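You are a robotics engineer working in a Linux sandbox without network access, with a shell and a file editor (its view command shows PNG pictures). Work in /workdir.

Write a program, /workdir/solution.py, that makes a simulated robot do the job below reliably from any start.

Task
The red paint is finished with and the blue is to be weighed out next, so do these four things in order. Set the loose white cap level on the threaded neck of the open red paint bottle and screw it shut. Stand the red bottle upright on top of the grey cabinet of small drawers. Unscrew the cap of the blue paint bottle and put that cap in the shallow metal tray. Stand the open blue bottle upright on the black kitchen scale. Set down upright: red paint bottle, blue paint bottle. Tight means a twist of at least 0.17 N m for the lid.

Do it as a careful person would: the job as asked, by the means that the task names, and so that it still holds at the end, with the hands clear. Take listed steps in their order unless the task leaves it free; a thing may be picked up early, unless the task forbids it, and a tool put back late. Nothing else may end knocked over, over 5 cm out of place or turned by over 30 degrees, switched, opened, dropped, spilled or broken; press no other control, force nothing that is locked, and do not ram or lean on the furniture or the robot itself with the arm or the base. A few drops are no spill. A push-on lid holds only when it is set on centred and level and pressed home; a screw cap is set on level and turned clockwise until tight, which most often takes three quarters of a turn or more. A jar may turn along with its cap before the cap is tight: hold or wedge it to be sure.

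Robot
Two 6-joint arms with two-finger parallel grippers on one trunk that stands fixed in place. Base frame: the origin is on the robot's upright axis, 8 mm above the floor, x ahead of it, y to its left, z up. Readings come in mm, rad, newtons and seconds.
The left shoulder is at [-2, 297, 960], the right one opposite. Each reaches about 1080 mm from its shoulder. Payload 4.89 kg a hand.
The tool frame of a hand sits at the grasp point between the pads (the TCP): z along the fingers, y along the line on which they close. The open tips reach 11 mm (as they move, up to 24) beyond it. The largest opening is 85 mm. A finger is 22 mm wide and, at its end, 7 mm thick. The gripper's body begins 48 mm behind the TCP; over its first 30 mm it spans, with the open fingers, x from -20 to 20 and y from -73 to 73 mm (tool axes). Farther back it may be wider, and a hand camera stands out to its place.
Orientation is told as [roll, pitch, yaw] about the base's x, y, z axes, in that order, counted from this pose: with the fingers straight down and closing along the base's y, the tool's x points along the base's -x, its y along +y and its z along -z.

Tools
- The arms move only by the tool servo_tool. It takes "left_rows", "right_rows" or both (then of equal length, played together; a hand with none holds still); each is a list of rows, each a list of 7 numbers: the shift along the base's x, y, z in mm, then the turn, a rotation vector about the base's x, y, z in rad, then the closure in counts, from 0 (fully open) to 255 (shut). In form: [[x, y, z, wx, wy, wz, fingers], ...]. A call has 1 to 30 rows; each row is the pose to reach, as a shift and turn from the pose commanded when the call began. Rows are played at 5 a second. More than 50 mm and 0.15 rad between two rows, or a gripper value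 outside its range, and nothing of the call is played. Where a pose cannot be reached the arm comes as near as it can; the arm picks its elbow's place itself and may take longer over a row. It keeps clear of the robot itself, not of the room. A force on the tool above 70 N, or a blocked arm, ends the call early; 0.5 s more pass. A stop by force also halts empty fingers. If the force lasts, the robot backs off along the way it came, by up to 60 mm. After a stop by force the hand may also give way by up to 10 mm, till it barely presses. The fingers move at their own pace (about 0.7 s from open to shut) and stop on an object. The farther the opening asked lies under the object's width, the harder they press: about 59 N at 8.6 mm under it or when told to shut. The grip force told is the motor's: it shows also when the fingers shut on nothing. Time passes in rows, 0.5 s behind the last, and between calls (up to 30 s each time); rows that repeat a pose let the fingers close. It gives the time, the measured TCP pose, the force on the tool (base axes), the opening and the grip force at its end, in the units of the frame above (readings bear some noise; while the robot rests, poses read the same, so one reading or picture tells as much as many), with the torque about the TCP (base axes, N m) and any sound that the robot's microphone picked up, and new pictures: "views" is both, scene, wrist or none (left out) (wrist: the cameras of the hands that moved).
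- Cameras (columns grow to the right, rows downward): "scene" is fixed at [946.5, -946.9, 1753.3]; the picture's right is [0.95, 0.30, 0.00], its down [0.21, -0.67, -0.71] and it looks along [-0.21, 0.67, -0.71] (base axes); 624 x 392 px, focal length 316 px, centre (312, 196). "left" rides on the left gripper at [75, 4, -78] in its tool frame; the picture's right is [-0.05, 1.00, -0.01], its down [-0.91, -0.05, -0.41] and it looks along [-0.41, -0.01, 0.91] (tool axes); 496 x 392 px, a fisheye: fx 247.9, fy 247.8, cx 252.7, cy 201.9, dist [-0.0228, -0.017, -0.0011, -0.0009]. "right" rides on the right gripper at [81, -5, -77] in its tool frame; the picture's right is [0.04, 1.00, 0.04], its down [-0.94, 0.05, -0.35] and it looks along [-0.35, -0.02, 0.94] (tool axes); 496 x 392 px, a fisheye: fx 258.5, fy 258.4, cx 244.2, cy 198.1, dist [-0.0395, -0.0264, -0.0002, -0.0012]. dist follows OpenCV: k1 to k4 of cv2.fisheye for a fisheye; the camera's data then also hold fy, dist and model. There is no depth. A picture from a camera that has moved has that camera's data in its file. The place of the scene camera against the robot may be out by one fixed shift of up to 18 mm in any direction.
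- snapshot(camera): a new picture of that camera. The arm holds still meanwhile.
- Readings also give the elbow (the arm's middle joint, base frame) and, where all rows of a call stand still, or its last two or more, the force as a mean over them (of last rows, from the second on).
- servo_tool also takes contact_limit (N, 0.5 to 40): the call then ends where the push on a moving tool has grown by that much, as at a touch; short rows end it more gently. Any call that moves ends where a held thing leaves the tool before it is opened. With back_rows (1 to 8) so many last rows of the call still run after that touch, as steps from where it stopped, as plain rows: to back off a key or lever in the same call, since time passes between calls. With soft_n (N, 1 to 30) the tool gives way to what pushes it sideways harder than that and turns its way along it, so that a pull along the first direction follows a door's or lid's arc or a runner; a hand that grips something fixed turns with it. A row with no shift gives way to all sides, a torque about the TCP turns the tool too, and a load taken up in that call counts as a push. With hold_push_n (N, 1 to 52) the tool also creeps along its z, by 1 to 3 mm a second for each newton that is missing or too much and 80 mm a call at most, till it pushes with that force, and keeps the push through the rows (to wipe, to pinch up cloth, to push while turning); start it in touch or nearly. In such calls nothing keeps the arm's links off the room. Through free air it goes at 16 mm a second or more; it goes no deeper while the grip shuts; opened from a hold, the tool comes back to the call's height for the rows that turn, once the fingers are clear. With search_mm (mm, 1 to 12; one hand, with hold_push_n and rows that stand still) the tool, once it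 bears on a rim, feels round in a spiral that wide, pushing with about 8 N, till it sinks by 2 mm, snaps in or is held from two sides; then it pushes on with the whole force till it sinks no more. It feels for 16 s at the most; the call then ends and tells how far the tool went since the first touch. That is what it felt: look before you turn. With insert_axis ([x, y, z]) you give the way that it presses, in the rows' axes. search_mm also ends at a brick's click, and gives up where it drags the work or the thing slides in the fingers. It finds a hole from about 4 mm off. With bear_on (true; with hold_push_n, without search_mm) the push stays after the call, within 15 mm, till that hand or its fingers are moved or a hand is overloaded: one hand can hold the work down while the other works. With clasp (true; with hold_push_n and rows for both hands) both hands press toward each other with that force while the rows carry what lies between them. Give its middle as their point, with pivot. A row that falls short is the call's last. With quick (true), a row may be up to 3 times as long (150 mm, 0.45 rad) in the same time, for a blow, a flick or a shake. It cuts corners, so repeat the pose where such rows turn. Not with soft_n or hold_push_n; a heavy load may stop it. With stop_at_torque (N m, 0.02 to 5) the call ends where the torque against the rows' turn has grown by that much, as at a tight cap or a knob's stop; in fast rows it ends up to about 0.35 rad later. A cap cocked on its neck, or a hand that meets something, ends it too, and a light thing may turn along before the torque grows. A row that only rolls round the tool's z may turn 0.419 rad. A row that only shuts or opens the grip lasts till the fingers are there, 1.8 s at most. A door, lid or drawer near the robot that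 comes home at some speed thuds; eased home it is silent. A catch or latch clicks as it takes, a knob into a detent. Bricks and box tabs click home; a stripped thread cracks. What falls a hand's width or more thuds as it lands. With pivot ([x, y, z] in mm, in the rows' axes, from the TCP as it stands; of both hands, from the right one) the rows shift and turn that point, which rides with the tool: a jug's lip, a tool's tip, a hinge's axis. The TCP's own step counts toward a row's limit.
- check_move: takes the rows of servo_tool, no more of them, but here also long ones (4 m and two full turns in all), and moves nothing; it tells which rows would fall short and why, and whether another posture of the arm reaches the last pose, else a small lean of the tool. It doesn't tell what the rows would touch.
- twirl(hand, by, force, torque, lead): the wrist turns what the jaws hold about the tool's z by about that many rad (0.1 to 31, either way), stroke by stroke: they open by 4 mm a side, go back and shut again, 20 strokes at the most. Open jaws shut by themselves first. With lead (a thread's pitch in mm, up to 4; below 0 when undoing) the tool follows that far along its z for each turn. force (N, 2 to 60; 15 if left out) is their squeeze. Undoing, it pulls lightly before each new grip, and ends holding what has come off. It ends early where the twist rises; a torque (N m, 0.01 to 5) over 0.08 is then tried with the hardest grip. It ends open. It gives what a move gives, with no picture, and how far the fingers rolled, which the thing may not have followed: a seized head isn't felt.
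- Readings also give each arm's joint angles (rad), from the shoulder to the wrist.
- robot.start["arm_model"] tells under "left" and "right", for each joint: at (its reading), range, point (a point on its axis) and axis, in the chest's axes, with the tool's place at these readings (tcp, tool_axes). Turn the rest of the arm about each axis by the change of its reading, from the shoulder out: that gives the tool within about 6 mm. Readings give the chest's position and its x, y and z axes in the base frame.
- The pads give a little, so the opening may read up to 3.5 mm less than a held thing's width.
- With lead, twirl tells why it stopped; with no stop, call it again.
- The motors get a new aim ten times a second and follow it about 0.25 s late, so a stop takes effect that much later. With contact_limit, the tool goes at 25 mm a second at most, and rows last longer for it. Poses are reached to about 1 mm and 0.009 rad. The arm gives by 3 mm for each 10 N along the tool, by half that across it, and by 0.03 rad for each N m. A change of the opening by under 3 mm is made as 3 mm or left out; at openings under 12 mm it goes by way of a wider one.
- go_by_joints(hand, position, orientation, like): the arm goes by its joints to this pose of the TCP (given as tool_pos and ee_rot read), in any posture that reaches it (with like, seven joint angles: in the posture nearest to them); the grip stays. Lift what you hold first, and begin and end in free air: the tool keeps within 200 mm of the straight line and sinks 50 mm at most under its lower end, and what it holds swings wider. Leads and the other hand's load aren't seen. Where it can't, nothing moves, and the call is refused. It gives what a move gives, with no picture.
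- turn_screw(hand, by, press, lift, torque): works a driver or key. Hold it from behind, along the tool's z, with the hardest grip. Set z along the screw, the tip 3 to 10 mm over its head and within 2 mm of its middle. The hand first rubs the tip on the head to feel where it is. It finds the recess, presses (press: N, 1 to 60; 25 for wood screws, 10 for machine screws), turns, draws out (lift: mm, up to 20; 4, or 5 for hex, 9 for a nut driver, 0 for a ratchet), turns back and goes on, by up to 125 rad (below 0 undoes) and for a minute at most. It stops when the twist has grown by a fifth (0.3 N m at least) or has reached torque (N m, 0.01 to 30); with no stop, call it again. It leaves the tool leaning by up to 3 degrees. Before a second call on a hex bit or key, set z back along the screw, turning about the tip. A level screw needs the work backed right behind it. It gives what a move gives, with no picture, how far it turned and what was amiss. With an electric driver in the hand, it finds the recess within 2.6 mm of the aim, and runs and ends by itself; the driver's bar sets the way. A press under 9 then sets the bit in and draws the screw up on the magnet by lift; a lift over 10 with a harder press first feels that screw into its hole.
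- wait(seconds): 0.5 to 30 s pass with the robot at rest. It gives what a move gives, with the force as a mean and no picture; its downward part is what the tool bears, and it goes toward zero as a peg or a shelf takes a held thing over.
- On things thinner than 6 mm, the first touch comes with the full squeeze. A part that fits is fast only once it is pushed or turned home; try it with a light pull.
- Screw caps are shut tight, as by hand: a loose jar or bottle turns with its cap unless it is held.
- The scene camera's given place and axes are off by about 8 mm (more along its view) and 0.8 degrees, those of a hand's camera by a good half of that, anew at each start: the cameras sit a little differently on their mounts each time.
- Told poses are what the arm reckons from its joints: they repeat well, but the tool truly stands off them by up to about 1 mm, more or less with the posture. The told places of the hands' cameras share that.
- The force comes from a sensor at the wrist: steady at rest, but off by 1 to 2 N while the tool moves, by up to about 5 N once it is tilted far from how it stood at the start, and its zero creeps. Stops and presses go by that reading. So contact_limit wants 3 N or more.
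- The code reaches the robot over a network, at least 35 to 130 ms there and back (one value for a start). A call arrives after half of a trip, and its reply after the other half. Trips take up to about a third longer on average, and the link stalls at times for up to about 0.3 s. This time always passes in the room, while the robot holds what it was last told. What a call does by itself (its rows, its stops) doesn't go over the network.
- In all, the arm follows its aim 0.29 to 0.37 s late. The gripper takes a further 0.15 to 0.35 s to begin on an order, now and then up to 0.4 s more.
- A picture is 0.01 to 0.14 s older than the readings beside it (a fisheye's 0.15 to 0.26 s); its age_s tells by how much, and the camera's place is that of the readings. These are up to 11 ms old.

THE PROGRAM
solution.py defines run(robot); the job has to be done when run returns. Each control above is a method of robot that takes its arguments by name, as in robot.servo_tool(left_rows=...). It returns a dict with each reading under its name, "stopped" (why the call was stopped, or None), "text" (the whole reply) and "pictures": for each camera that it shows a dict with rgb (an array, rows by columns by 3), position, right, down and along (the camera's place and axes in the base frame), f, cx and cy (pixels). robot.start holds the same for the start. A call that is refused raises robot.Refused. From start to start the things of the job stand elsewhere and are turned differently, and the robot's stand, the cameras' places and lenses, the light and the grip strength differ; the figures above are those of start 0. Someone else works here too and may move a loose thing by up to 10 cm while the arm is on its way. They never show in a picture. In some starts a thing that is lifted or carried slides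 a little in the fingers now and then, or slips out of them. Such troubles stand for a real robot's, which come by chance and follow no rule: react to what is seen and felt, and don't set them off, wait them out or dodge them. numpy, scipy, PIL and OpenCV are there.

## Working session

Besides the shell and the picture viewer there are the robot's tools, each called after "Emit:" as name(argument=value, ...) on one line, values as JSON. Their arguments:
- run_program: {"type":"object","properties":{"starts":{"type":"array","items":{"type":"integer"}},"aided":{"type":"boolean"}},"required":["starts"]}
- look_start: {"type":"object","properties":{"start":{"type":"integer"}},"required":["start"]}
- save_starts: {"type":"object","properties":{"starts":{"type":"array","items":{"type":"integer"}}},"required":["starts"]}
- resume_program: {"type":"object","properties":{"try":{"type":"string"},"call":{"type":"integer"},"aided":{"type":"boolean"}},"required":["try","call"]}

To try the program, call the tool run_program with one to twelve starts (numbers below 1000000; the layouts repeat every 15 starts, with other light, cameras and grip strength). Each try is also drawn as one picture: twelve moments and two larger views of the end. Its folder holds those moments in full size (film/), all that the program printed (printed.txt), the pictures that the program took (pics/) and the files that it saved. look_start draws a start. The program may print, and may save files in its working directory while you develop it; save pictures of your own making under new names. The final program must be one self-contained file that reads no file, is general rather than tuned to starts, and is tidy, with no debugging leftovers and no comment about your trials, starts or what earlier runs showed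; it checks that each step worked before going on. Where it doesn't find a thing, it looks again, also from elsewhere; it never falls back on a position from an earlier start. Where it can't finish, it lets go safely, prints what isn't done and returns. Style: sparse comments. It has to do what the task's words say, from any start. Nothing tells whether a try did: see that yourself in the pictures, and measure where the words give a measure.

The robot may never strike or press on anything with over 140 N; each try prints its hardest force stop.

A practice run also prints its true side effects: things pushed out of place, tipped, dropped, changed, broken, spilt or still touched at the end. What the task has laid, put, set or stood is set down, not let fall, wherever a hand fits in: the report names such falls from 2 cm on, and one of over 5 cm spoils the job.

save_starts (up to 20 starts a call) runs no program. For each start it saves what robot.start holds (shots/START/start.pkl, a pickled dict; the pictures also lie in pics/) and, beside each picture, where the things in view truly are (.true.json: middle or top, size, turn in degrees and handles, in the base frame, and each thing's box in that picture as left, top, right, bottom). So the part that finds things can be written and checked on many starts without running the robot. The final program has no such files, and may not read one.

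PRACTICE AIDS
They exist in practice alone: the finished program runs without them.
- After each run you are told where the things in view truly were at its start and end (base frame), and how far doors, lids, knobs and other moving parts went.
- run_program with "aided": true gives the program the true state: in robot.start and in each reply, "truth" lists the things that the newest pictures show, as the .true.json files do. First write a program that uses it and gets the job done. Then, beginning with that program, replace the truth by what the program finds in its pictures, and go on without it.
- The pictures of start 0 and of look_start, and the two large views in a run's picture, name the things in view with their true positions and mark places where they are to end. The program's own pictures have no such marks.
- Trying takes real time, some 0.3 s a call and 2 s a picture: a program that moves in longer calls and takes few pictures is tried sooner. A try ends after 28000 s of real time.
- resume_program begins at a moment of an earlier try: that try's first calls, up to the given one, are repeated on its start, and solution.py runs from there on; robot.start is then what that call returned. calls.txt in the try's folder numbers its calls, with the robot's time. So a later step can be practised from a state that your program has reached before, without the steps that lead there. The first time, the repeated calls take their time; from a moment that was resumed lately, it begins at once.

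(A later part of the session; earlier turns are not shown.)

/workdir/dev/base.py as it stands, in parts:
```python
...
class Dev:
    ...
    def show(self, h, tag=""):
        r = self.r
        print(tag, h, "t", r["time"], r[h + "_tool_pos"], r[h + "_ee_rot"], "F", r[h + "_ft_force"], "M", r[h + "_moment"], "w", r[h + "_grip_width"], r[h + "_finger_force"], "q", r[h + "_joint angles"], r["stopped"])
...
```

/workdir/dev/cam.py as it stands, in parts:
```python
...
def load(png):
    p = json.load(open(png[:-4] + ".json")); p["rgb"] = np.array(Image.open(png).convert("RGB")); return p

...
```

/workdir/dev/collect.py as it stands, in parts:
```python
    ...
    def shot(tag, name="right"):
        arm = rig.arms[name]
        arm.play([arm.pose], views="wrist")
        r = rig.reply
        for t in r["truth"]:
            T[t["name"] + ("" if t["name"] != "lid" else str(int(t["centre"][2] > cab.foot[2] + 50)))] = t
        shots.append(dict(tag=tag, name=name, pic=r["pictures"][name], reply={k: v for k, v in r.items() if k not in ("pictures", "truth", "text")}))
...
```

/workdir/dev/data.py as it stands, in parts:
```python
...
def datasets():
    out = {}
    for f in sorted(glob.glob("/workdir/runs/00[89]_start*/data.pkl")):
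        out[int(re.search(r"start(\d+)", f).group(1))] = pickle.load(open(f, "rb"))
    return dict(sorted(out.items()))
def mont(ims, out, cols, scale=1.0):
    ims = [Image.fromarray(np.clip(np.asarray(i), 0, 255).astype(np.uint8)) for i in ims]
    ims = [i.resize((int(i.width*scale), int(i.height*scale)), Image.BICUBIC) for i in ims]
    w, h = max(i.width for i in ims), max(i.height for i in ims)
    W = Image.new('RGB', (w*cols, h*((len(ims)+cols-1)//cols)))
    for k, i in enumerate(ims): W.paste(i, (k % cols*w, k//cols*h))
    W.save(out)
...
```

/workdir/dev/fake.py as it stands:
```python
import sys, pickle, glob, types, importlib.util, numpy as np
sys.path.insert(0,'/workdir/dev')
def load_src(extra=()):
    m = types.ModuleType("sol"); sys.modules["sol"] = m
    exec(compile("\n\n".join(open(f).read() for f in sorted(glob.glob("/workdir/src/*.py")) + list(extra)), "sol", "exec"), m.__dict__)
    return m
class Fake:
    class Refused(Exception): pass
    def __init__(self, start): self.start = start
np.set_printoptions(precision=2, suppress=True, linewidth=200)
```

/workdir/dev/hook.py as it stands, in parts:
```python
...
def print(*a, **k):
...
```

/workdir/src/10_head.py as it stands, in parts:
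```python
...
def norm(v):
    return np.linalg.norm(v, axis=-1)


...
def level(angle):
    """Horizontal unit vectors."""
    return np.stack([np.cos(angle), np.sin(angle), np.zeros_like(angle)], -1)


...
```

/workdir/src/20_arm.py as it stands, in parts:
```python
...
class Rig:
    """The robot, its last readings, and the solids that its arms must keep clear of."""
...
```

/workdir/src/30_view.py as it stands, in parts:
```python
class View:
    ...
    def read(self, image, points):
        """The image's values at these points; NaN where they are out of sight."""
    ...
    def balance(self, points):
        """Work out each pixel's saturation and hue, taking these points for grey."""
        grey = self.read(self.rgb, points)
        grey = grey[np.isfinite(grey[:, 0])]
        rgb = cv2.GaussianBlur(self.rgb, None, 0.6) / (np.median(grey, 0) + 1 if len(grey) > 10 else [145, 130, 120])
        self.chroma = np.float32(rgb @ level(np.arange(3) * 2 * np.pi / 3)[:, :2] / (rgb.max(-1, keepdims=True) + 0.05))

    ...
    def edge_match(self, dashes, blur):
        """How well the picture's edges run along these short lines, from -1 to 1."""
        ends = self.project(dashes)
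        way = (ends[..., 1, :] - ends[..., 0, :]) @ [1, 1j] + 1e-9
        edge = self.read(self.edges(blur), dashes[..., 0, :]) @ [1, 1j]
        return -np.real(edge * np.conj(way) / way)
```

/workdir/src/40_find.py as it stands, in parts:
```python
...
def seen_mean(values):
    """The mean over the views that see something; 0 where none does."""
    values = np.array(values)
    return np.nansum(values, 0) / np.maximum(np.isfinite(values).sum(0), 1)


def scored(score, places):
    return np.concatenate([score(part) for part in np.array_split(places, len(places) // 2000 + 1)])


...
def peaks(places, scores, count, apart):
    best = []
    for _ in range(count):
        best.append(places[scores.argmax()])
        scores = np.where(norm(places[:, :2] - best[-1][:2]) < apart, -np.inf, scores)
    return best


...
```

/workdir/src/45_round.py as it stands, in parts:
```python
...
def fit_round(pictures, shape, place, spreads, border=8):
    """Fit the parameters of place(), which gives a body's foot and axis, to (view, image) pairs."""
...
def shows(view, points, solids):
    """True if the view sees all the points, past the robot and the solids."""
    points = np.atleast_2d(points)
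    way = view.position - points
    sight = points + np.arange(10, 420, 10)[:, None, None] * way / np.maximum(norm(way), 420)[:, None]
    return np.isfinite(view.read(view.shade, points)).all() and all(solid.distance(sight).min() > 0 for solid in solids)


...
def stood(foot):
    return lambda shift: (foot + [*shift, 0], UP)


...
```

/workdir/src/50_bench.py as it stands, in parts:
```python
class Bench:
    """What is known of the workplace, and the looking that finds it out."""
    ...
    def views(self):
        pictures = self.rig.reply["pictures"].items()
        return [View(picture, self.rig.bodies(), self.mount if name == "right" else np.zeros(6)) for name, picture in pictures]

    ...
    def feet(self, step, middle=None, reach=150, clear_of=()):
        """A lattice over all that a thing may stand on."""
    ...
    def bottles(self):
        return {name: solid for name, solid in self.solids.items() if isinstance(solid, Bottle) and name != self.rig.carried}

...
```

Emit:
run_program(starts=[1,2,3], aided=true)

```text
start 1: the program ran to its end; ended at 718 s after 240 calls; force stops 0; side effects: none; picture: runs/016_start1/film.png
truly, at the start (base frame, mm): red paint bottle middle [597.0, -38.0, 850.0], turned -108.0 degrees; small parts cabinet top top [738.0, 84.0, 1101.0], turned -44.0 degrees; blue paint bottle middle [998.0, -240.0, 850.0], turned -113.0 degrees; scrap tray middle [1122.0, -471.0, 812.0], turned -122.0 degrees; kitchen scale pan top [927.0, -346.0, 819.0], turned 36.0 degrees; top left small parts cabinet drawer middle [629.0, 181.0, 1049.0], slid to 0.0 (shut 0.0, open 125.0); model brick middle [676.0, 75.0, 1036.0], turned 144.0 degrees; top second small parts cabinet drawer middle [700.0, 114.0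, 1049.0], slid to 0.0 (shut 0.0, open 125.0); second left small parts cabinet drawer middle [629.0, 181.0, 976.0], slid to -0.0 (shut 0.0, open 125.0)
truly, at the end (base frame, mm): red paint bottle middle [734.0, 76.0, 1150.0], turned -108.0 degrees; small parts cabinet top top [738.0, 84.0, 1101.0], turned -44.0 degrees; blue paint bottle middle [736.0, -228.0, 850.0], turned -111.0 degrees; scrap tray middle [1122.0, -471.0, 812.0], turned -122.0 degrees; kitchen scale pan top [927.0, -346.0, 819.0], turned 36.0 degrees; top left small parts cabinet drawer middle [629.0, 181.0, 1049.0], slid to 0.0 (shut 0.0, open 125.0); kitchen scale tare button middle [1033.0, -397.0, 820.0], slid to -0.0 (shut 0.0, open 2.0); second left small parts cabinet drawer middle [629.0, 181.0, 976.0], slid to -0.0 (shut 0.0, open 125.0); kitchen scale middle [938.0, -360.0, 810.0], turned 36.0 degrees; foam offcut middle [1112.0, -504.0, 811.0], turned -25.0 degrees; foam offcut middle [1110.0, -463.0, 811.0], turned -75.0 degrees; third left small parts cabinet drawer middle [629.0, 181.0, 903.0], slid to 0.0 (shut 0.0, open 125.0); foam offcut middle [1149.0, -449.0, 811.0], turned -125.0 degrees
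truly, parts that move: top left small parts cabinet drawer slides from 0 (shut) to 125 (open) mm: 0 at the start, 0 to 0 on the way, 0 at the end; top second small parts cabinet drawer slides from 0 (shut) to 125 (open) mm: 0 at the start, 0 to 0 on the way, 0 at the end; second left small parts cabinet drawer slides from 0 (shut) to 125 (open) mm: -0 at the start, -0 to -0 on the way, -0 at the end; second second small parts cabinet drawer slides from 0 (shut) to 125 (open) mm: 0 at the start, 0 to 0 on the way, -0 at the end; third left small parts cabinet drawer slides from 0 (shut) to 125 (open) mm: 0 at the start, 0 to 0 on the way, 0 at the end; bottom left small parts cabinet drawer slides from 0 (shut) to 125 (open) mm: 0 at the start, 0 to 0 on the way, 0 at the end; third second small parts cabinet drawer slides from 0 (shut) to 125 (open) mm: 0 at the start, 0 to 0 on the way, 0 at the end; top third small parts cabinet drawer slides from 0 (shut) to 125 (open) mm: 0 at the start, 0 to 0 on the way, 0 at the end
uncap_blue: the right hand has no clear way
uncap_blue: the right hand has no clear way
uncap_blue: the right hand has no clear way
uncap_blue: the right hand has no clear way
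uncap_blue: the right hand has no clear way
Not done: putting the blue bottle's cap in the tray; standing the blue bottle on the scale

start 2: the program ran to its end; ended at 616 s after 204 calls; force stops 0; side effects: none; picture: runs/016_start2/film.png
truly, at the start (base frame, mm): red paint bottle middle [403.0, -474.0, 855.0], turned 40.0 degrees; small parts cabinet top top [637.0, -396.0, 1106.0], turned -85.0 degrees; blue paint bottle middle [517.0, -383.0, 855.0], turned -140.0 degrees; scrap tray middle [548.0, -990.0, 817.0], turned -162.0 degrees; kitchen scale pan top [498.0, -718.0, 824.0], turned -14.0 degrees; model brick middle [584.0, -362.0, 1040.0], turned 103.0 degrees; top third small parts cabinet drawer middle [637.0, -445.0, 1053.0], slid to 0.0 (shut 0.0, open 125.0); top second small parts cabinet drawer middle [627.0, -348.0, 1053.0], slid to 0.0 (shut 0.0, open 125.0); top right small parts cabinet drawer middle [646.0, -542.0, 1053.0], slid to 0.0 (shut 0.0, open 125.0); top left small parts cabinet drawer middle [618.0, -252.0, 1053.0], slid to 0.0 (shut 0.0, open 125.0); model brick middle [592.0, -478.0, 967.0], turned 106.0 degrees; second third small parts cabinet drawer middle [637.0, -445.0, 980.0], slid to 0.0 (shut 0.0, open 125.0); second second small parts cabinet drawer middle [627.0, -348.0, 980.0], slid to 0.0 (shut 0.0, open 125.0)
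truly, at the end (base frame, mm): red paint bottle middle [629.0, -398.0, 1155.0], turned 54.0 degrees; small parts cabinet top top [637.0, -396.0, 1106.0], turned -85.0 degrees; blue paint bottle middle [498.0, -717.0, 873.0], turned 130.0 degrees; scrap tray middle [548.0, -990.0, 817.0], turned -162.0 degrees; kitchen scale pan top [498.0, -718.0, 824.0], turned -14.0 degrees; kitchen scale middle [493.0, -735.0, 815.0], turned -14.0 degrees; kitchen scale tare button middle [525.0, -832.0, 825.0], slid to -0.0 (shut 0.0, open 2.0); lid middle [725.0, -788.0, 899.0], turned -20.0 degrees; lid middle [722.0, -713.0, 899.0], turned -7.0 degrees; second right small parts cabinet drawer middle [646.0, -542.0, 980.0], slid to 0.0 (shut 0.0, open 125.0); sand paint bottle middle [725.0, -788.0, 855.0], turned -20.0 degrees; violet paint bottle middle [722.0, -713.0, 855.0], turned -7.0 degrees; top right small parts cabinet drawer middle [646.0, -542.0, 1053.0], slid to 0.0 (shut 0.0, open 125.0); lid middle [738.0, -849.0, 899.0], turned -78.0 degrees; foam offcut middle [545.0, -976.0, 815.0], turned -115.0 degrees; third right small parts cabinet drawer middle [646.0, -542.0, 907.0], slid to 0.0 (shut 0.0, open 125.0)
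truly, parts that move: top third small parts cabinet drawer slides from 0 (shut) to 125 (open) mm: 0 at the start, 0 to 0 on the way, 0 at the end; top second small parts cabinet drawer slides from 0 (shut) to 125 (open) mm: 0 at the start, 0 to 0 on the way, 0 at the end; top right small parts cabinet drawer slides from 0 (shut) to 125 (open) mm: 0 at the start, 0 to 0 on the way, 0 at the end; top left small parts cabinet drawer slides from 0 (shut) to 125 (open) mm: 0 at the start, 0 to 0 on the way, 0 at the end; second third small parts cabinet drawer slides from 0 (shut) to 125 (open) mm: 0 at the start, 0 to 0 on the way, 0 at the end; second second small parts cabinet drawer slides from 0 (shut) to 125 (open) mm: 0 at the start, 0 to 0 on the way, 0 at the end; second left small parts cabinet drawer slides from 0 (shut) to 125 (open) mm: -0 at the start, -0 to -0 on the way, -0 at the end; third second small parts cabinet drawer slides from 0 (shut) to 125 (open) mm: 0 at the start, 0 to 0 on the way, 0 at the end
cap_red: the cap keeps moving
Done.

start 3: the program ran to its end; ended at 313 s after 102 calls; force stops 0; side effects: none; picture: runs/016_start3/film.png
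truly, at the start (base frame, mm): red paint bottle middle [706.0, -243.0, 843.0], turned 35.0 degrees; small parts cabinet top top [777.0, 77.0, 1094.0], turned -46.0 degrees; blue paint bottle middle [701.0, -29.0, 843.0], turned 100.0 degrees; scrap tray middle [1028.0, -526.0, 805.0], turned 174.0 degrees; kitchen scale pan top [871.0, -344.0, 812.0], turned 51.0 degrees; top left small parts cabinet drawer middle [673.0, 179.0, 1041.0], slid to 0.0 (shut 0.0, open 125.0); model brick middle [727.0, 58.0, 1028.0], turned 137.0 degrees; top second small parts cabinet drawer middle [740.0, 109.0, 1041.0], slid to 0.0 (shut 0.0, open 125.0); second left small parts cabinet drawer middle [673.0, 179.0, 968.0], slid to -0.0 (shut 0.0, open 125.0)
truly, at the end (base frame, mm): red paint bottle middle [538.0, 7.0, 843.0], turned -10.0 degrees; small parts cabinet top top [777.0, 77.0, 1094.0], turned -46.0 degrees; blue paint bottle middle [701.0, -29.0, 843.0], turned 100.0 degrees; scrap tray middle [1028.0, -526.0, 805.0], turned 174.0 degrees; kitchen scale pan top [871.0, -344.0, 812.0], turned 51.0 degrees; foam offcut middle [994.0, -532.0, 803.0], turned -89.0 degrees; foam offcut middle [1030.0, -512.0, 803.0], turned -139.0 degrees; foam offcut middle [1060.0, -540.0, 803.0], turned 171.0 degrees; kitchen scale tare button middle [986.0, -367.0, 813.0], slid to -0.0 (shut 0.0, open 2.0); top left small parts cabinet drawer middle [673.0, 179.0, 1041.0], slid to 0.0 (shut 0.0, open 125.0); kitchen scale middle [884.0, -356.0, 803.0], turned 51.0 degrees; second left small parts cabinet drawer middle [673.0, 179.0, 968.0], slid to -0.0 (shut 0.0, open 125.0); lid middle [1172.0, -296.0, 887.0], turned -56.0 degrees
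truly, parts that move: top left small parts cabinet drawer slides from 0 (shut) to 125 (open) mm: 0 at the start, 0 to 0 on the way, 0 at the end; top second small parts cabinet drawer slides from 0 (shut) to 125 (open) mm: 0 at the start, 0 to 0 on the way, 0 at the end; second left small parts cabinet drawer slides from 0 (shut) to 125 (open) mm: -0 at the start, -0 to -0 on the way, -0 at the end; top third small parts cabinet drawer slides from 0 (shut) to 125 (open) mm: 0 at the start, 0 to 0 on the way, 0 at the end; second second small parts cabinet drawer slides from 0 (shut) to 125 (open) mm: 0 at the start, 0 to 0 on the way, 0 at the end; second third small parts cabinet drawer slides from 0 (shut) to 125 (open) mm: 0 at the start, 0 to 0 on the way, 0 at the end; top right small parts cabinet drawer slides from 0 (shut) to 125 (open) mm: 0 at the start, 0 to 0 on the way, 0 at the end; third second small parts cabinet drawer slides from 0 (shut) to 125 (open) mm: 0 at the start, 0 to 0 on the way, 0 at the end
cap_red: the right hand has no clear way
cap_red: the left hand has no clear way
cap_red: there is no room to hold the red bottle
cap_red: there is no room to hold the red bottle
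cap_red: there is no room to hold the red bottle
Not done: screwing the cap on the red bottle; standing the red bottle on the cabinet; putting the blue bottle's cap in the tray; standing the blue bottle on the scale
```

```bash
cd /workdir; cat > lg <<'EOF'
#!/bin/bash
# lg RUN_startS from to
awk -v a=${2:-0} -v b=${3:-9999} '/^[0-9]/{n=$1} n>=a && n<=b' /workdir/runs/$1/log.txt | cut -c1-${4:-170}
EOF
chmod +x lg; grep -n "PRINT\|SHORT\|REFUSED" runs/016_start1/log.txt | cut -c1-150; ./lg 016_start1 128 150
```

```text
81:PRINT seat True [-0.   0.3 24.6]
85:PRINT searched [ 2.3 -0.5 15.2]
94:PRINT top over rim 3.8 99.96
156:    SHORT [ 738.1 -225.   857.7] [0.65, 1.02, 0.0, 1.1, 0.49, -1.69, 0.01] [0.  1.5 2.6]
182:PRINT uncap_blue: the right hand has no clear way
231:PRINT uncap_blue: the right hand has no clear way
267:PRINT uncap_blue: the right hand has no clear way
303:PRINT uncap_blue: the right hand has no clear way
339:PRINT uncap_blue: the right hand has no clear way
356:PRINT Not done: putting the blue bottle's cap in the tray; standing the blue bottle on the scale
128 t413 recover>overview>look_at>shoot r 1  [ 596   12 1173] w 59.7 gf 0 
129 t417 recover>overview>look_at>travel r 12  [ 794 -188 1172] w 59.7 gf 0 
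130 t418 recover>overview>look_at>shoot r 1  [ 794 -188 1172] w 59.7 gf 0 
131 t421 recover>overview>look_at>travel r 15  [ 907 -541 1163] w 59.7 gf 0 
132 t422 recover>overview>look_at>shoot r 1  [ 907 -540 1163] w 59.7 gf 0 
    spot scale True [ 938.8 -362.4  799.7] 0
    spot tray True [1119.1 -469.3  799.7] 0
    spot bottles False  red:[735  76]h9c0.95 bottle 8:[1059 -189]h-88c0.91 blue:[ 737 -230]h-128o0.87 bottle 10:[1182 -295]h26c0.97 bottle 11:[1119 -235]h45c0.95 bottle 1
133 t430 uncap_blue>locate>look_at>travel r 10  [1061 -507  996] w 59.7 gf 0 
134 t431 uncap_blue>locate>look_at>shoot r 1  [1061 -507  996] w 59.7 gf 0 
    spot tray True [1121.1 -471.3  799.7] 0
135 t435 uncap_blue>locate>look_at>travel r 14  [1059 -439  996] w 59.7 gf 0 
136 t436 uncap_blue>locate>look_at>shoot r 1  [1059 -439  996] w 59.7 gf 0 
    spot tray True [1121.2 -471.2  799.7] 0
    spot tray True [1121.6 -472.   799.7] 0
137 t440 uncap_blue>locate>look_at>travel r 15  [ 762 -240 1047] w 59.7 gf 0 
138 t441 uncap_blue>locate>look_at>shoot r 1  [ 763 -239 1047] w 59.7 gf 0 
    spot blue True [ 736.1 -228.7  799.7] 0.79
139 t445 uncap_blue>pick_cap>travel r 15  [ 589 -281 1047] w 44.5 gf 0 
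140 t449 uncap_blue>pick_cap>travel r 14  [ 809 -221  925] w 44.5 gf 0 
141 t450 uncap_blue>pick_cap>shoot r 1  [ 809 -221  926] w 44.5 gf 0 
    spot cap True [ 808.9 -220.6  799.7] 0
142 t452 uncap_blue>pick_cap>line r 7  [ 809 -220  851] w 44.5 gf 0 
143 t457 uncap_blue>pick_cap>feel r 25  [ 810 -220  823] w 44.5 gf 0 STOP touch
144 t458 uncap_blue>pick_cap>line r 1  [ 809 -221  826] w 44.5 gf 0 
145 t460 uncap_blue>pick_cap>grip r 1  [ 809 -221  826] w 23.6 gf 24 
146 t461 uncap_blue>pick_cap>take>line r 3  [ 810 -220  844] w 23.6 gf 24 
    truth held lid [-1. -0. 17.] tilt 0
PRINT uncap_blue: the right hand has no clear way
147 t463 recover>lower_cap>travel r 3  [ 808 -222  873] w 23.6 gf 24 
148 t469 recover>lower_cap>feel r 30  [ 808 -222  826] w 23.6 gf 24 STOP touch
149 t471 recover>release>grip r 1  [ 808 -222  826] w 39.5 gf 0 
150 t472 recover>grip r 1  [ 808 -222  826] w 59.7 gf 0 
```

```bash
cd /workdir; grep -n "PRINT\|SHORT\|REFUSED" runs/016_start3/log.txt | cut -c1-150; ./lg 016_start3 16 62
```

```text
74:PRINT cap_red: the right hand has no clear way
95:PRINT cap_red: the left hand has no clear way
110:PRINT cap_red: there is no room to hold the red bottle
125:PRINT cap_red: there is no room to hold the red bottle
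140:PRINT cap_red: there is no room to hold the red bottle
152:PRINT Not done: screwing the cap on the red bottle; standing the red bottle on the cabinet; putting the blue bottle's cap in the tray; standing th
16 t64 survey>explore>calibrate>locate>look_at>travel r 14  [562 -26 943] w 85.3 gf 0 
17 t65 survey>explore>calibrate>locate>look_at>shoot r 1  [562 -26 943] w 85.3 gf 0 
    spot cap True [540.1 -50.2 778.8] 0
    spot scale True [ 884.  -356.4  789.2] 0
    spot tray True [1027.3 -526.1  789.2] 0
    spot bottles False  bottle 7:[1174 -296]h25c0.94 bottle 8:[1120 -234]h44c0.91 red:[ 705 -242]h9o0.90 blue:[702 -29]h-128c0.91 bottle 11:[1265 -390]h110c0.83 bottle 12
18 t74 cap_red>locate>look_at>travel r 12  [ 732 -233 1036] w 85.3 gf 0 
19 t75 cap_red>locate>look_at>shoot r 1  [ 732 -234 1036] w 85.3 gf 0 
    spot red True [ 705.7 -242.6  789.2] 0.85
20 t82 cap_red>hold>pick_bottle>travel r 24  [ 738 -233 1009] w 85.3 gf 0 
21 t87 cap_red>hold>pick_bottle>travel r 24  [ 746 -231  980] w 85.3 gf 0 
22 t92 cap_red>hold>pick_bottle>travel r 23  [ 751 -231  955] w 85.3 gf 0 
23 t94 cap_red>hold>pick_bottle>shoot r 1  [ 752 -230  955] w 60.3 gf 0 
    spot red True [ 703.3 -243.   789.2] 0.74
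24 t96 cap_red>hold>pick_bottle>reach_in>line r 6  [ 729 -236  910] w 60.3 gf 0 
25 t103 cap_red>hold>pick_bottle>reach_in>feel r 30  [ 704 -243  856] w 60.3 gf 0 
26 t105 cap_red>hold>pick_bottle>grip r 1  [ 704 -243  856] w 34.8 gf 21 
27 t106 cap_red>hold>pick_bottle>take>line r 3  [ 703 -243  874] w 34.8 gf 21 
    truth held red paint bottle [-7.  0. 10.] tilt 0
28 t111 cap_red>hold>put_bottle>travel r 19  [537   8 881] w 34.8 gf 21 
29 t112 cap_red>hold>put_bottle>shoot r 1  [537   8 881] w 34.8 gf 21 
30 t116 cap_red>hold>put_bottle>feel r 22  [537   8 856] w 34.8 gf 21 STOP touch
31 t118 cap_red>hold>put_bottle>release>grip r 1  [537   8 856] w 60.1 gf 0 
32 t120 cap_red>hold>put_bottle>line r 9  [578 -16 955] w 60.1 gf 0 
    truth red paint bottle [538.   7. 843.] tilt 0
33 t121 cap_red>hold>put_bottle>shoot r 1  [578 -16 954] w 60.1 gf 0 
    spot red True [536.2   8.4 789.2] 0.79
34 t128 cap_red>hold>watch>travel r 25  [536 -36 967] w 60.1 gf 0 
35 t133 cap_red>hold>watch>travel r 25  [494 -56 979] w 60.1 gf 0 
36 t139 cap_red>hold>watch>travel r 24  [516 -23 979] w 60.1 gf 0 
37 t144 cap_red>hold>watch>travel r 24  [536   8 979] w 60.1 gf 0 
38 t145 cap_red>hold>watch>shoot r 1  [536   8 979] w 60.1 gf 0 
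    spot red True [538.1   7.  789.2] 0.86
39 t150 cap_red>hold>travel l 20  [487  57 852] w 70.5 gf 0 
40 t151 cap_red>hold>watch>travel r 1  [538   7 979] w 60.1 gf 0 
41 t152 cap_red>hold>watch>shoot r 1  [538   8 979] w 60.1 gf 0 
    spot red True [538.1   7.2 789.2] 0.85
42 t154 cap_red>hold>reach_in>line l 3  [499  46 851] w 70.5 gf 0 
43 t161 cap_red>hold>reach_in>feel l 30  [538   7 848] w 70.5 gf 0 
44 t162 cap_red>hold>grip l 1  [538   7 848] w 34.1 gf 47 
45 t163 cap_red>hold>watch>travel r 1  [538   7 979] w 60.1 gf 0 
46 t164 cap_red>hold>watch>shoot r 1  [538   7 979] w 60.1 gf 0 
    spot red True [538.2   7.3 789.2] 0.84
47 t167 cap_red>touch_top>line r 6  [538   8 931] w 0.0 gf 37 
48 t170 cap_red>touch_top>feel r 20  [538   7 915] w 0.0 gf 37 STOP touch
49 t171 cap_red>touch_top>line r 3  [538   7 928] w 0.0 gf 36 
PRINT cap_red: the right hand has no clear way
50 t172 recover>grip r 1  [538   7 927] w 20.0 gf 0 
51 t174 recover>line r 7  [538   7 997] w 20.0 gf 0 
52 t176 recover>let_go>grip l 1  [538   7 847] w 70.5 gf 0 
53 t178 recover>let_go>line l 7  [489  56 852] w 70.5 gf 0 
54 t182 recover>let_go>rest_holder>travel l 20  [ 390  439 1150] w 70.5 gf 0 
55 t187 recover>overview>look_at>travel r 19  [ 630   14 1161] w 20.0 gf 0 
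56 t188 recover>overview>look_at>shoot r 1  [ 630   14 1161] w 20.0 gf 0 
57 t191 recover>overview>look_at>travel r 14  [ 784 -284 1168] w 20.0 gf 0 
58 t192 recover>overview>look_at>shoot r 1  [ 784 -284 1168] w 20.0 gf 0 
59 t196 recover>overview>look_at>travel r 13  [ 919 -559 1152] w 20.0 gf 0 
60 t196 recover>overview>look_at>shoot r 1  [ 919 -559 1152] w 20.0 gf 0 
    spot scale True [ 884.  -356.4  789.2] 0
    spot tray True [1026.3 -525.1  789.2] 0
    spot bottles False  bottle 7:[1174 -296]h26c0.95 bottle 8:[1119 -234]h44c0.92 red:[539   7]h8o0.93 blue:[702 -29]h-128c0.92 bottle 11:[1264 -390]h109c0.83 bottle 12:[
61 t207 cap_red>locate>look_at>travel r 25  [550   2 999] w 20.0 gf 0 
62 t208 cap_red>locate>look_at>shoot r 1  [550   2 999] w 20.0 gf 0 
    spot red True [536.7   4.9 789.2] 0.88
```

```bash
cd /workdir/dev; python3 - <<'EOF'
from data import *
D=datasets()
print(D.keys())
for n,d in D.items():
    T=d["truth"]
    print(n,[k.split()[0] for k in T if "bottle" in k], "lid0" in T, "kitchen scale" in T, T["small parts cabinet top"]["top"], T["small parts cabinet top"]["yaw"], T["scrap tray"]["centre"], d["start"]["arm_model"]["right"]["point"][0])
print(T["scrap tray"], T["kitchen scale"], T["red paint bottle"], T["lid0"])
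print(d["start"].keys())
EOF
ls /workdir/shots/12/pics; grep -n "PRINT" ../runs/016_start2/log.txt; cd ..; ./lg 016_start2 44 72 150
```

```text
dict_keys([0, 1, 2, 3, 4, 5, 6, 7, 8, 9, 10, 11, 13, 14])
0 ['red', 'blue', 'orange', 'green', 'sand'] True True [756.0, 82.0, 1092.0] -45.0 [1093.0, -483.0, 803.0] [60.0, -420.0, 0.0]
1 ['red', 'blue', 'orange', 'green', 'violet', 'sand'] True True [738.0, 84.0, 1101.0] -44.0 [1122.0, -471.0, 812.0] [60.0, -420.0, 0.0]
2 ['red', 'blue', 'green', 'orange', 'sand'] True True [637.0, -396.0, 1106.0] -85.0 [548.0, -990.0, 817.0] [60.0, -420.0, 0.0]
3 ['red', 'blue', 'orange', 'green', 'sand'] True True [777.0, 77.0, 1094.0] -46.0 [1028.0, -526.0, 805.0] [60.0, -420.0, 0.0]
4 ['red', 'blue', 'green', 'orange', 'sand'] True True [761.0, -9.0, 1097.0] -50.0 [1002.0, -655.0, 808.0] [60.0, -420.0, 0.0]
5 ['red', 'blue', 'orange', 'sand', 'green', 'violet'] True True [641.0, -420.0, 1106.0] -88.0 [469.0, -1117.0, 817.0] [60.0, -420.0, 0.0]
6 ['red', 'blue', 'orange', 'green'] True True [712.0, 145.0, 1093.0] -44.0 [1061.0, -503.0, 804.0] [60.0, -420.0, 0.0]
7 ['red', 'blue', 'green', 'orange', 'sand'] True True [668.0, -400.0, 1104.0] -88.0 [482.0, -1073.0, 815.0] [60.0, -420.0, 0.0]
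8 ['red', 'blue', 'orange', 'green', 'sand'] True True [718.0, 25.0, 1093.0] -51.0 [1006.0, -557.0, 804.0] [60.0, -420.0, 0.0]
9 ['red', 'blue', 'green', 'orange', 'sand', 'violet'] True True [796.0, 48.0, 1106.0] -48.0 [1133.0, -535.0, 817.0] [60.0, -420.0, 0.0]
10 ['red', 'blue', 'green', 'orange', 'sand'] True True [656.0, -392.0, 1096.0] -86.0 [599.0, -964.0, 807.0] [60.0, -420.0, 0.0]
11 ['red', 'blue', 'sand', 'orange'] True True [737.0, 109.0, 1099.0] -49.0 [1074.0, -409.0, 810.0] [60.0, -420.0, 0.0]
13 ['red', 'blue', 'green', 'orange', 'sand'] True True [649.0, -458.0, 1107.0] -90.0 [508.0, -1086.0, 818.0] [60.0, -420.0, 0.0]
14 ['red', 'blue', 'green', 'orange', 'sand'] True True [720.0, 39.0, 1101.0] -51.0 [1036.0, -586.0, 812.0] [60.0, -420.0, 0.0]
{'name': 'scrap tray', 'centre': [1036.0, -586.0, 812.0], 'size': [120.0, 85.0, 22.0], 'yaw': 18.0, 'tilt': 0, 'foot_top_z': [801.0, 823.0]} {'name': 'kitchen scale', 'centre': [772.0, -352.0, 810.0], 'size': [170.0, 220.0, 18.0], 'yaw': 22.0, 'tilt': 0, 'foot_top_z': [801.0, 819.0]} {'name': 'red paint bottle', 'centre': [638.0, -231.0, 850.0], 'size': [36.0, 36.0, 98.0], 'yaw': -94.0, 'tilt': 0, 'foot_top_z': [801.0, 899.0]} {'name': 'lid', 'centre': [459.0, -66.0, 809.0], 'size': [24.0, 24.0, 16.0], 'yaw': 31.0, 'tilt': 0, 'foot_top_z': [801.0, 817.0]}
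dict_keys(['stopped', 'text', 'time', 'left_tool_pos', 'left_ee_rot', 'left_ft_force', 'left_moment', 'left_grip_width', 'left_finger_force', 'left_joint angles', 'left_elbow', 'right_tool_pos', 'right_ee_rot', 'right_ft_force', 'right_moment', 'right_grip_width', 'right_finger_force', 'right_joint angles', 'right_elbow', 'chest position', 'chest axes', 'truth', 'pictures', 'arm_model'])
000_left.json
000_left.png
000_left.true.json
000_right.json
000_right.png
000_right.true.json
000_scene.json
000_scene.png
000_scene.true.json
96:PRINT cap_red: the cap keeps moving
157:PRINT seat True [-0.4 -0.4 24.9]
161:PRINT searched [ 1.3  0.1 15.5]
170:PRINT top over rim 3.9 98.23
248:PRINT tray still 0.48
251:PRINT tray at 3.93 [ 9.2  0.  -1. ]
279:PRINT scale still 0.26
286:PRINT Done.
44 t148 cap_red>touch_top>line r 6  [ 401 -278  947] w 0.0 gf 45 
45 t152 cap_red>touch_top>feel r 20  [ 400 -279  927] w 0.0 gf 45 STOP touch
46 t153 cap_red>touch_top>line r 3  [ 400 -279  938] w 0.0 gf 45 
47 t158 cap_red>pick_cap>travel r 18  [ 452 -291 1227] w 45.2 gf 0 
48 t162 cap_red>pick_cap>travel r 18  [ 381 -343  931] w 45.2 gf 0 
49 t163 cap_red>pick_cap>shoot r 1  [ 381 -343  931] w 45.2 gf 0 
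    spot cap False [ 380.7 -342.1  805.5] 0
50 t166 cap_red>pick_cap>locate>look_at>travel r 9  [ 406 -369 1007] w 45.2 gf 0 
51 t167 cap_red>pick_cap>locate>look_at>shoot r 1  [ 406 -369 1006] w 45.2 gf 0 
    spot cap True [ 380.9 -342.2  805.5] 0
52 t170 cap_red>pick_cap>travel r 9  [ 381 -342  931] w 45.2 gf 0 
53 t170 cap_red>pick_cap>shoot r 1  [ 381 -342  931] w 45.2 gf 0 
    spot cap False [ 380.9 -342.2  805.5] 0
54 t173 cap_red>pick_cap>locate>look_at>travel r 9  [ 406 -369 1006] w 45.2 gf 0 
55 t174 cap_red>pick_cap>locate>look_at>shoot r 1  [ 406 -369 1006] w 45.2 gf 0 
    spot cap True [ 381.  -341.9  805.5] 0
56 t177 cap_red>pick_cap>travel r 9  [ 381 -342  932] w 45.2 gf 0 
57 t178 cap_red>pick_cap>shoot r 1  [ 381 -342  931] w 45.2 gf 0 
    spot cap False [ 381.  -341.9  805.5] 0
58 t181 cap_red>pick_cap>locate>look_at>travel r 9  [ 406 -368 1006] w 45.2 gf 0 
59 t182 cap_red>pick_cap>locate>look_at>shoot r 1  [ 406 -368 1006] w 45.2 gf 0 
    spot cap True [ 381.2 -341.9  805.5] 0
60 t185 cap_red>pick_cap>travel r 9  [ 382 -342  932] w 45.2 gf 0 
61 t186 cap_red>pick_cap>shoot r 1  [ 382 -342  932] w 45.2 gf 0 
    spot cap False [ 381.2 -341.9  805.5] 0
62 t188 cap_red>pick_cap>locate>look_at>travel r 9  [ 407 -368 1006] w 45.2 gf 0 
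63 t189 cap_red>pick_cap>locate>look_at>shoot r 1  [ 407 -368 1006] w 45.2 gf 0 
    spot cap True [ 380.9 -342.   805.5] 0
PRINT cap_red: the cap keeps moving
64 t191 recover>grip r 1  [ 407 -368 1006] w 60.5 gf 0 
65 t192 recover>let_go>grip l 1  [ 401 -278  863] w 70.6 gf 0 
66 t195 recover>let_go>line l 7  [ 383 -211  868] w 70.6 gf 0 
67 t200 recover>let_go>rest_holder>travel l 25  [ 390  440 1150] w 70.6 gf 0 
68 t204 recover>overview>look_at>travel r 12  [ 489 -360 1173] w 60.5 gf 0 
69 t204 recover>overview>look_at>shoot r 1  [ 489 -360 1173] w 60.5 gf 0 
70 t208 recover>overview>look_at>travel r 13  [ 519 -679 1174] w 60.5 gf 0 
71 t209 recover>overview>look_at>shoot r 1  [ 519 -679 1174] w 60.5 gf 0 
72 t212 recover>overview>look_at>travel r 13  [ 549 -997 1173] w 60.5 gf 0 
```

```bash
cd /workdir/dev; cat >> data.py <<'EOF'
def shots_of(run):
    out=[]
    with open(f"/workdir/runs/{run}/shots.pkl","rb") as f:
        while True:
            try: out.append(pickle.load(f))
            except EOFError: return out
def bench_at(S, shots, shot):
    """Bench restored to the state of this shot, and its right view"""
    rig=S.Rig(Fake(shots[0]["start"])); b=S.Bench(rig)
    rig.reply={**rig.reply, **shot["reply"]}
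    rig.solids.clear()
    for k,v in shot["solids"].items():
        cls=S.Bottle if "colour" in v else S.Solid
        rig.solids[k]=cls(**{a:x for a,x in v.items() if a in cls.__dataclass_fields__})
    rig.carried=shot["carried"]; b.mount[:]=shot["mount"]; b.arm.pose=shot["pose"]
    v=b.views()[0]; v.balance(b.feet(15, clear_of=("scale","tray")))
    return b,v
EOF
cat > show.py <<'EOF'
import sys
from data import *
# show.py run cols scale n1 n2 ...
sh=shots_of(sys.argv[1]); ns=[int(x) for x in sys.argv[4:]]
mont([next(iter(s["reply"]["pictures"].values()))["rgb"] for n in ns for s in sh if s["n"]==n],"/workdir/tmp/m.png",int(sys.argv[2]),float(sys.argv[3]))
EOF
python3 show.py 016_start2 3 0.9 49 51 42
```

```text
(no output)
```

View /workdir/tmp/m.png

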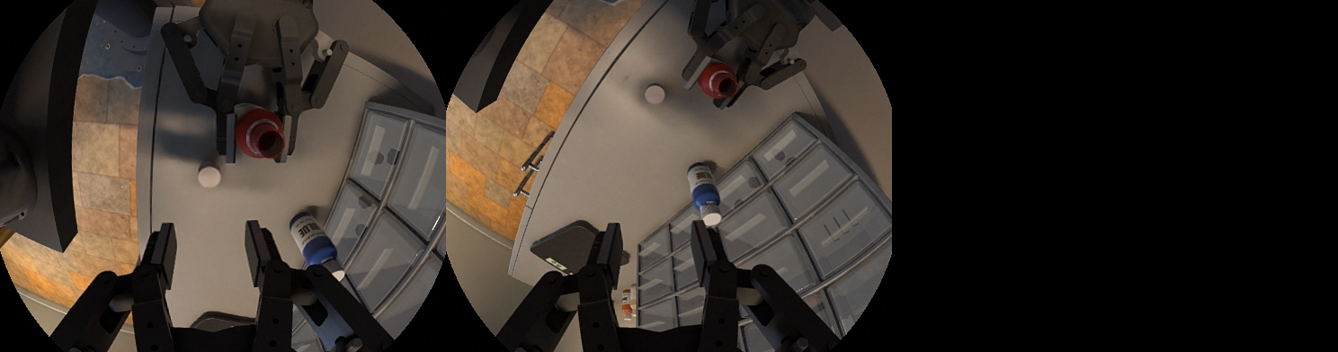

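```bash
cd /workdir/dev; cat > t_cap.py <<'EOF'
from data import *
S=load_src()
sh=shots_of("016_start2")
for s in sh:
    if s["n"] in (49,51):
        b,v=bench_at(S,sh,s)
        foot=b.solids["cap"].foot
        rim=12*S.level(np.arange(12)*np.pi/6)+16*S.UP
        tall=[b.solids["cabinet"]]+[S.replace(x,radius=21) for x in b.bottles().values()]
        print(S.shows(v,foot+rim,tall), S.shows(v,foot+rim,[]), S.fit_round([(v,v.shade)],S.CAP,S.stood(foot),(8,8),5))
EOF
python3 t_cap.py
```

```text
True True (array([ 381.47, -341.32,  805.47]), array([0., 0., 1.]), np.float64(0.6959449833556468))
True True (array([ 380.92, -342.19,  805.47]), array([0., 0., 1.]), np.float64(0.8368673975797299))
```

```bash
cd /workdir/dev; cat > t_cap.py <<'EOF'
from data import *
import sys
S=load_src()
def cands(views, feet, solids):
    angles = np.arange(12) * np.pi / 6
    rim = 12 * S.level(angles) + 16 * S.UP
    model = np.stack([rim, rim + S.level(angles + np.pi / 2)], 1)
    score=lambda feet: S.seen_mean([view.edge_match(feet[:, None, None] + model, 1.2).mean(-1) for view in views])
    for foot in S.peaks(feet, S.scored(score, feet), 8, 15):
        clear = [view for view in views if S.shows(view, foot + rim, solids)]
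        if clear:
            view = min(clear, key=lambda view: S.norm(view.position - foot))
            f,_,q=S.fit_round([(view, view.shade)], S.CAP, S.stood(foot), (8, 8), 5)
            yield view,f,q
def feats(v,f):
    px=S.norm(v.position-f)/v.focal[0]
    a=S.level(np.arange(16)*np.pi/8); g=v.shade.mean(-1)
    w=max(2.5,1.6*px)
    inner=v.read(g,f+(12-w)*a+16*S.UP); outer=v.read(g,f+(12+w)*a+16*S.UP)
    top=v.read(g,f+np.vstack([3*a,6*a])+16*S.UP); far=v.read(g,f+np.vstack([30*a,40*a]))
    d=np.sort(inner-outer)
    return [px,d[1],d[4],d[8],np.std(top),np.mean(top)-np.nanmedian(far)]
rows=[]
for run in sorted(glob.glob("/workdir/runs/01[6-9]_*/shots.pkl")):
    run=run.split("/")[-2]; sh=shots_of(run)
    for s in sh:
        if "counter" not in s["solids"] or "scale" not in s["solids"]: continue
        b,v=bench_at(S,sh,s)
        lids=[np.array(t["centre"]) for t in s["reply"]["truth"] if t["name"]=="lid"]
        tall=[b.solids["cabinet"]]+[S.replace(x,radius=21) for x in b.bottles().values()]
        for v,f,q in cands([v], b.feet(4,None,clear_of=("cabinet","tray",*b.bottles())), tall):
            true=any(S.norm(l-f-8*S.UP)<12 for l in lids)
            if true or q>0.5: rows.append((true,q,*feats(v,f),run,s["n"],f.round()))
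pickle.dump(rows,open("/workdir/tmp/caprows.pkl","wb"))
T=np.array([r[1:8] for r in rows if r[0]]); F=np.array([r[1:8] for r in rows if not r[0]])
print(len(T),len(F))
for n,X in (("true",T),("false",F)): print(n); print(np.nanpercentile(X,[0,5,50,95,100],axis=0))
for r in sorted([r for r in rows if r[0]],key=lambda r:r[1])[:6]: print("T",np.array(r[1:8]),r[8:])
for r in sorted([r for r in rows if not r[0]],key=lambda r:-r[3])[:8]: print("F",np.array(r[1:8]),r[8:])
EOF
time python3 t_cap.py 2>&1 | grep -v Warn
```

```text
57 315
true
[[ 0.7   0.57 -0.18 -0.02  0.05  0.    0.04]
 [ 0.71  0.83 -0.03  0.19  0.26  0.01  0.05]
 [ 0.92  1.16  0.25  0.34  0.41  0.01  0.29]
 [ 0.96  1.87  0.38  0.45  0.51  0.05  0.43]
 [ 0.97  1.87  0.41  0.58  0.66  0.09  0.46]]
false
[[ 0.5   0.65 -1.29 -1.04 -0.81  0.   -1.52]
 [ 0.51  1.07 -1.04 -0.86 -0.67  0.01 -1.17]
 [ 0.61  1.94 -0.29  0.01  0.17  0.06  0.3 ]
 [ 0.96  3.26  0.37  0.59  1.13  0.25  1.15]
 [ 0.99  4.35  0.7   0.98  1.27  0.33  1.38]]
T [0.7  0.98 0.18 0.23 0.34 0.05 0.16] ('016_start2', 49, array([ 381., -341.,  805.]))
T [0.7  0.98 0.19 0.23 0.31 0.04 0.16] ('016_start2', 61, array([ 381., -341.,  805.]))
T [0.7  0.98 0.17 0.22 0.33 0.04 0.16] ('016_start2', 57, array([ 381., -341.,  805.]))
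T [0.72 0.98 0.19 0.21 0.31 0.04 0.14] ('016_start2', 53, array([ 381., -341.,  805.]))
T [0.74 0.59 0.29 0.34 0.36 0.   0.29] ('016_start1', 27, array([510., -51., 800.]))
T [0.82 1.11 0.15 0.19 0.26 0.01 0.21] ('016_start1', 41, array([511., -52., 800.]))
F [0.62 2.41 0.7  0.93 1.23 0.16 1.09] ('016_start2', 63, array([ 447., -784.,  823.]))
F [0.58 2.41 0.67 0.96 1.21 0.15 1.11] ('016_start2', 55, array([ 446., -784.,  823.]))
F [0.57 2.41 0.66 0.91 1.16 0.18 1.09] ('016_start2', 59, array([ 447., -785.,  823.]))
F [0.73 1.91 0.41 0.97 1.18 0.28 1.08] ('016_start1', 192, array([ 987., -409.,  818.]))
F [0.71 1.92 0.41 0.98 1.21 0.21 1.11] ('016_start1', 165, array([ 987., -409.,  818.]))
F [0.97 2.22 0.38 0.38 0.41 0.   0.31] ('016_start1', 213, array([ 809., -223.,  800.]))
F [0.95 2.29 0.38 0.39 0.41 0.01 0.31] ('016_start1', 209, array([ 809., -224.,  800.]))
F [0.97 2.22 0.38 0.39 0.42 0.   0.31] ('016_start1', 159, array([ 809., -224.,  800.]))
real	0m43.169s
user	0m42.743s
sys	0m0.464s
```

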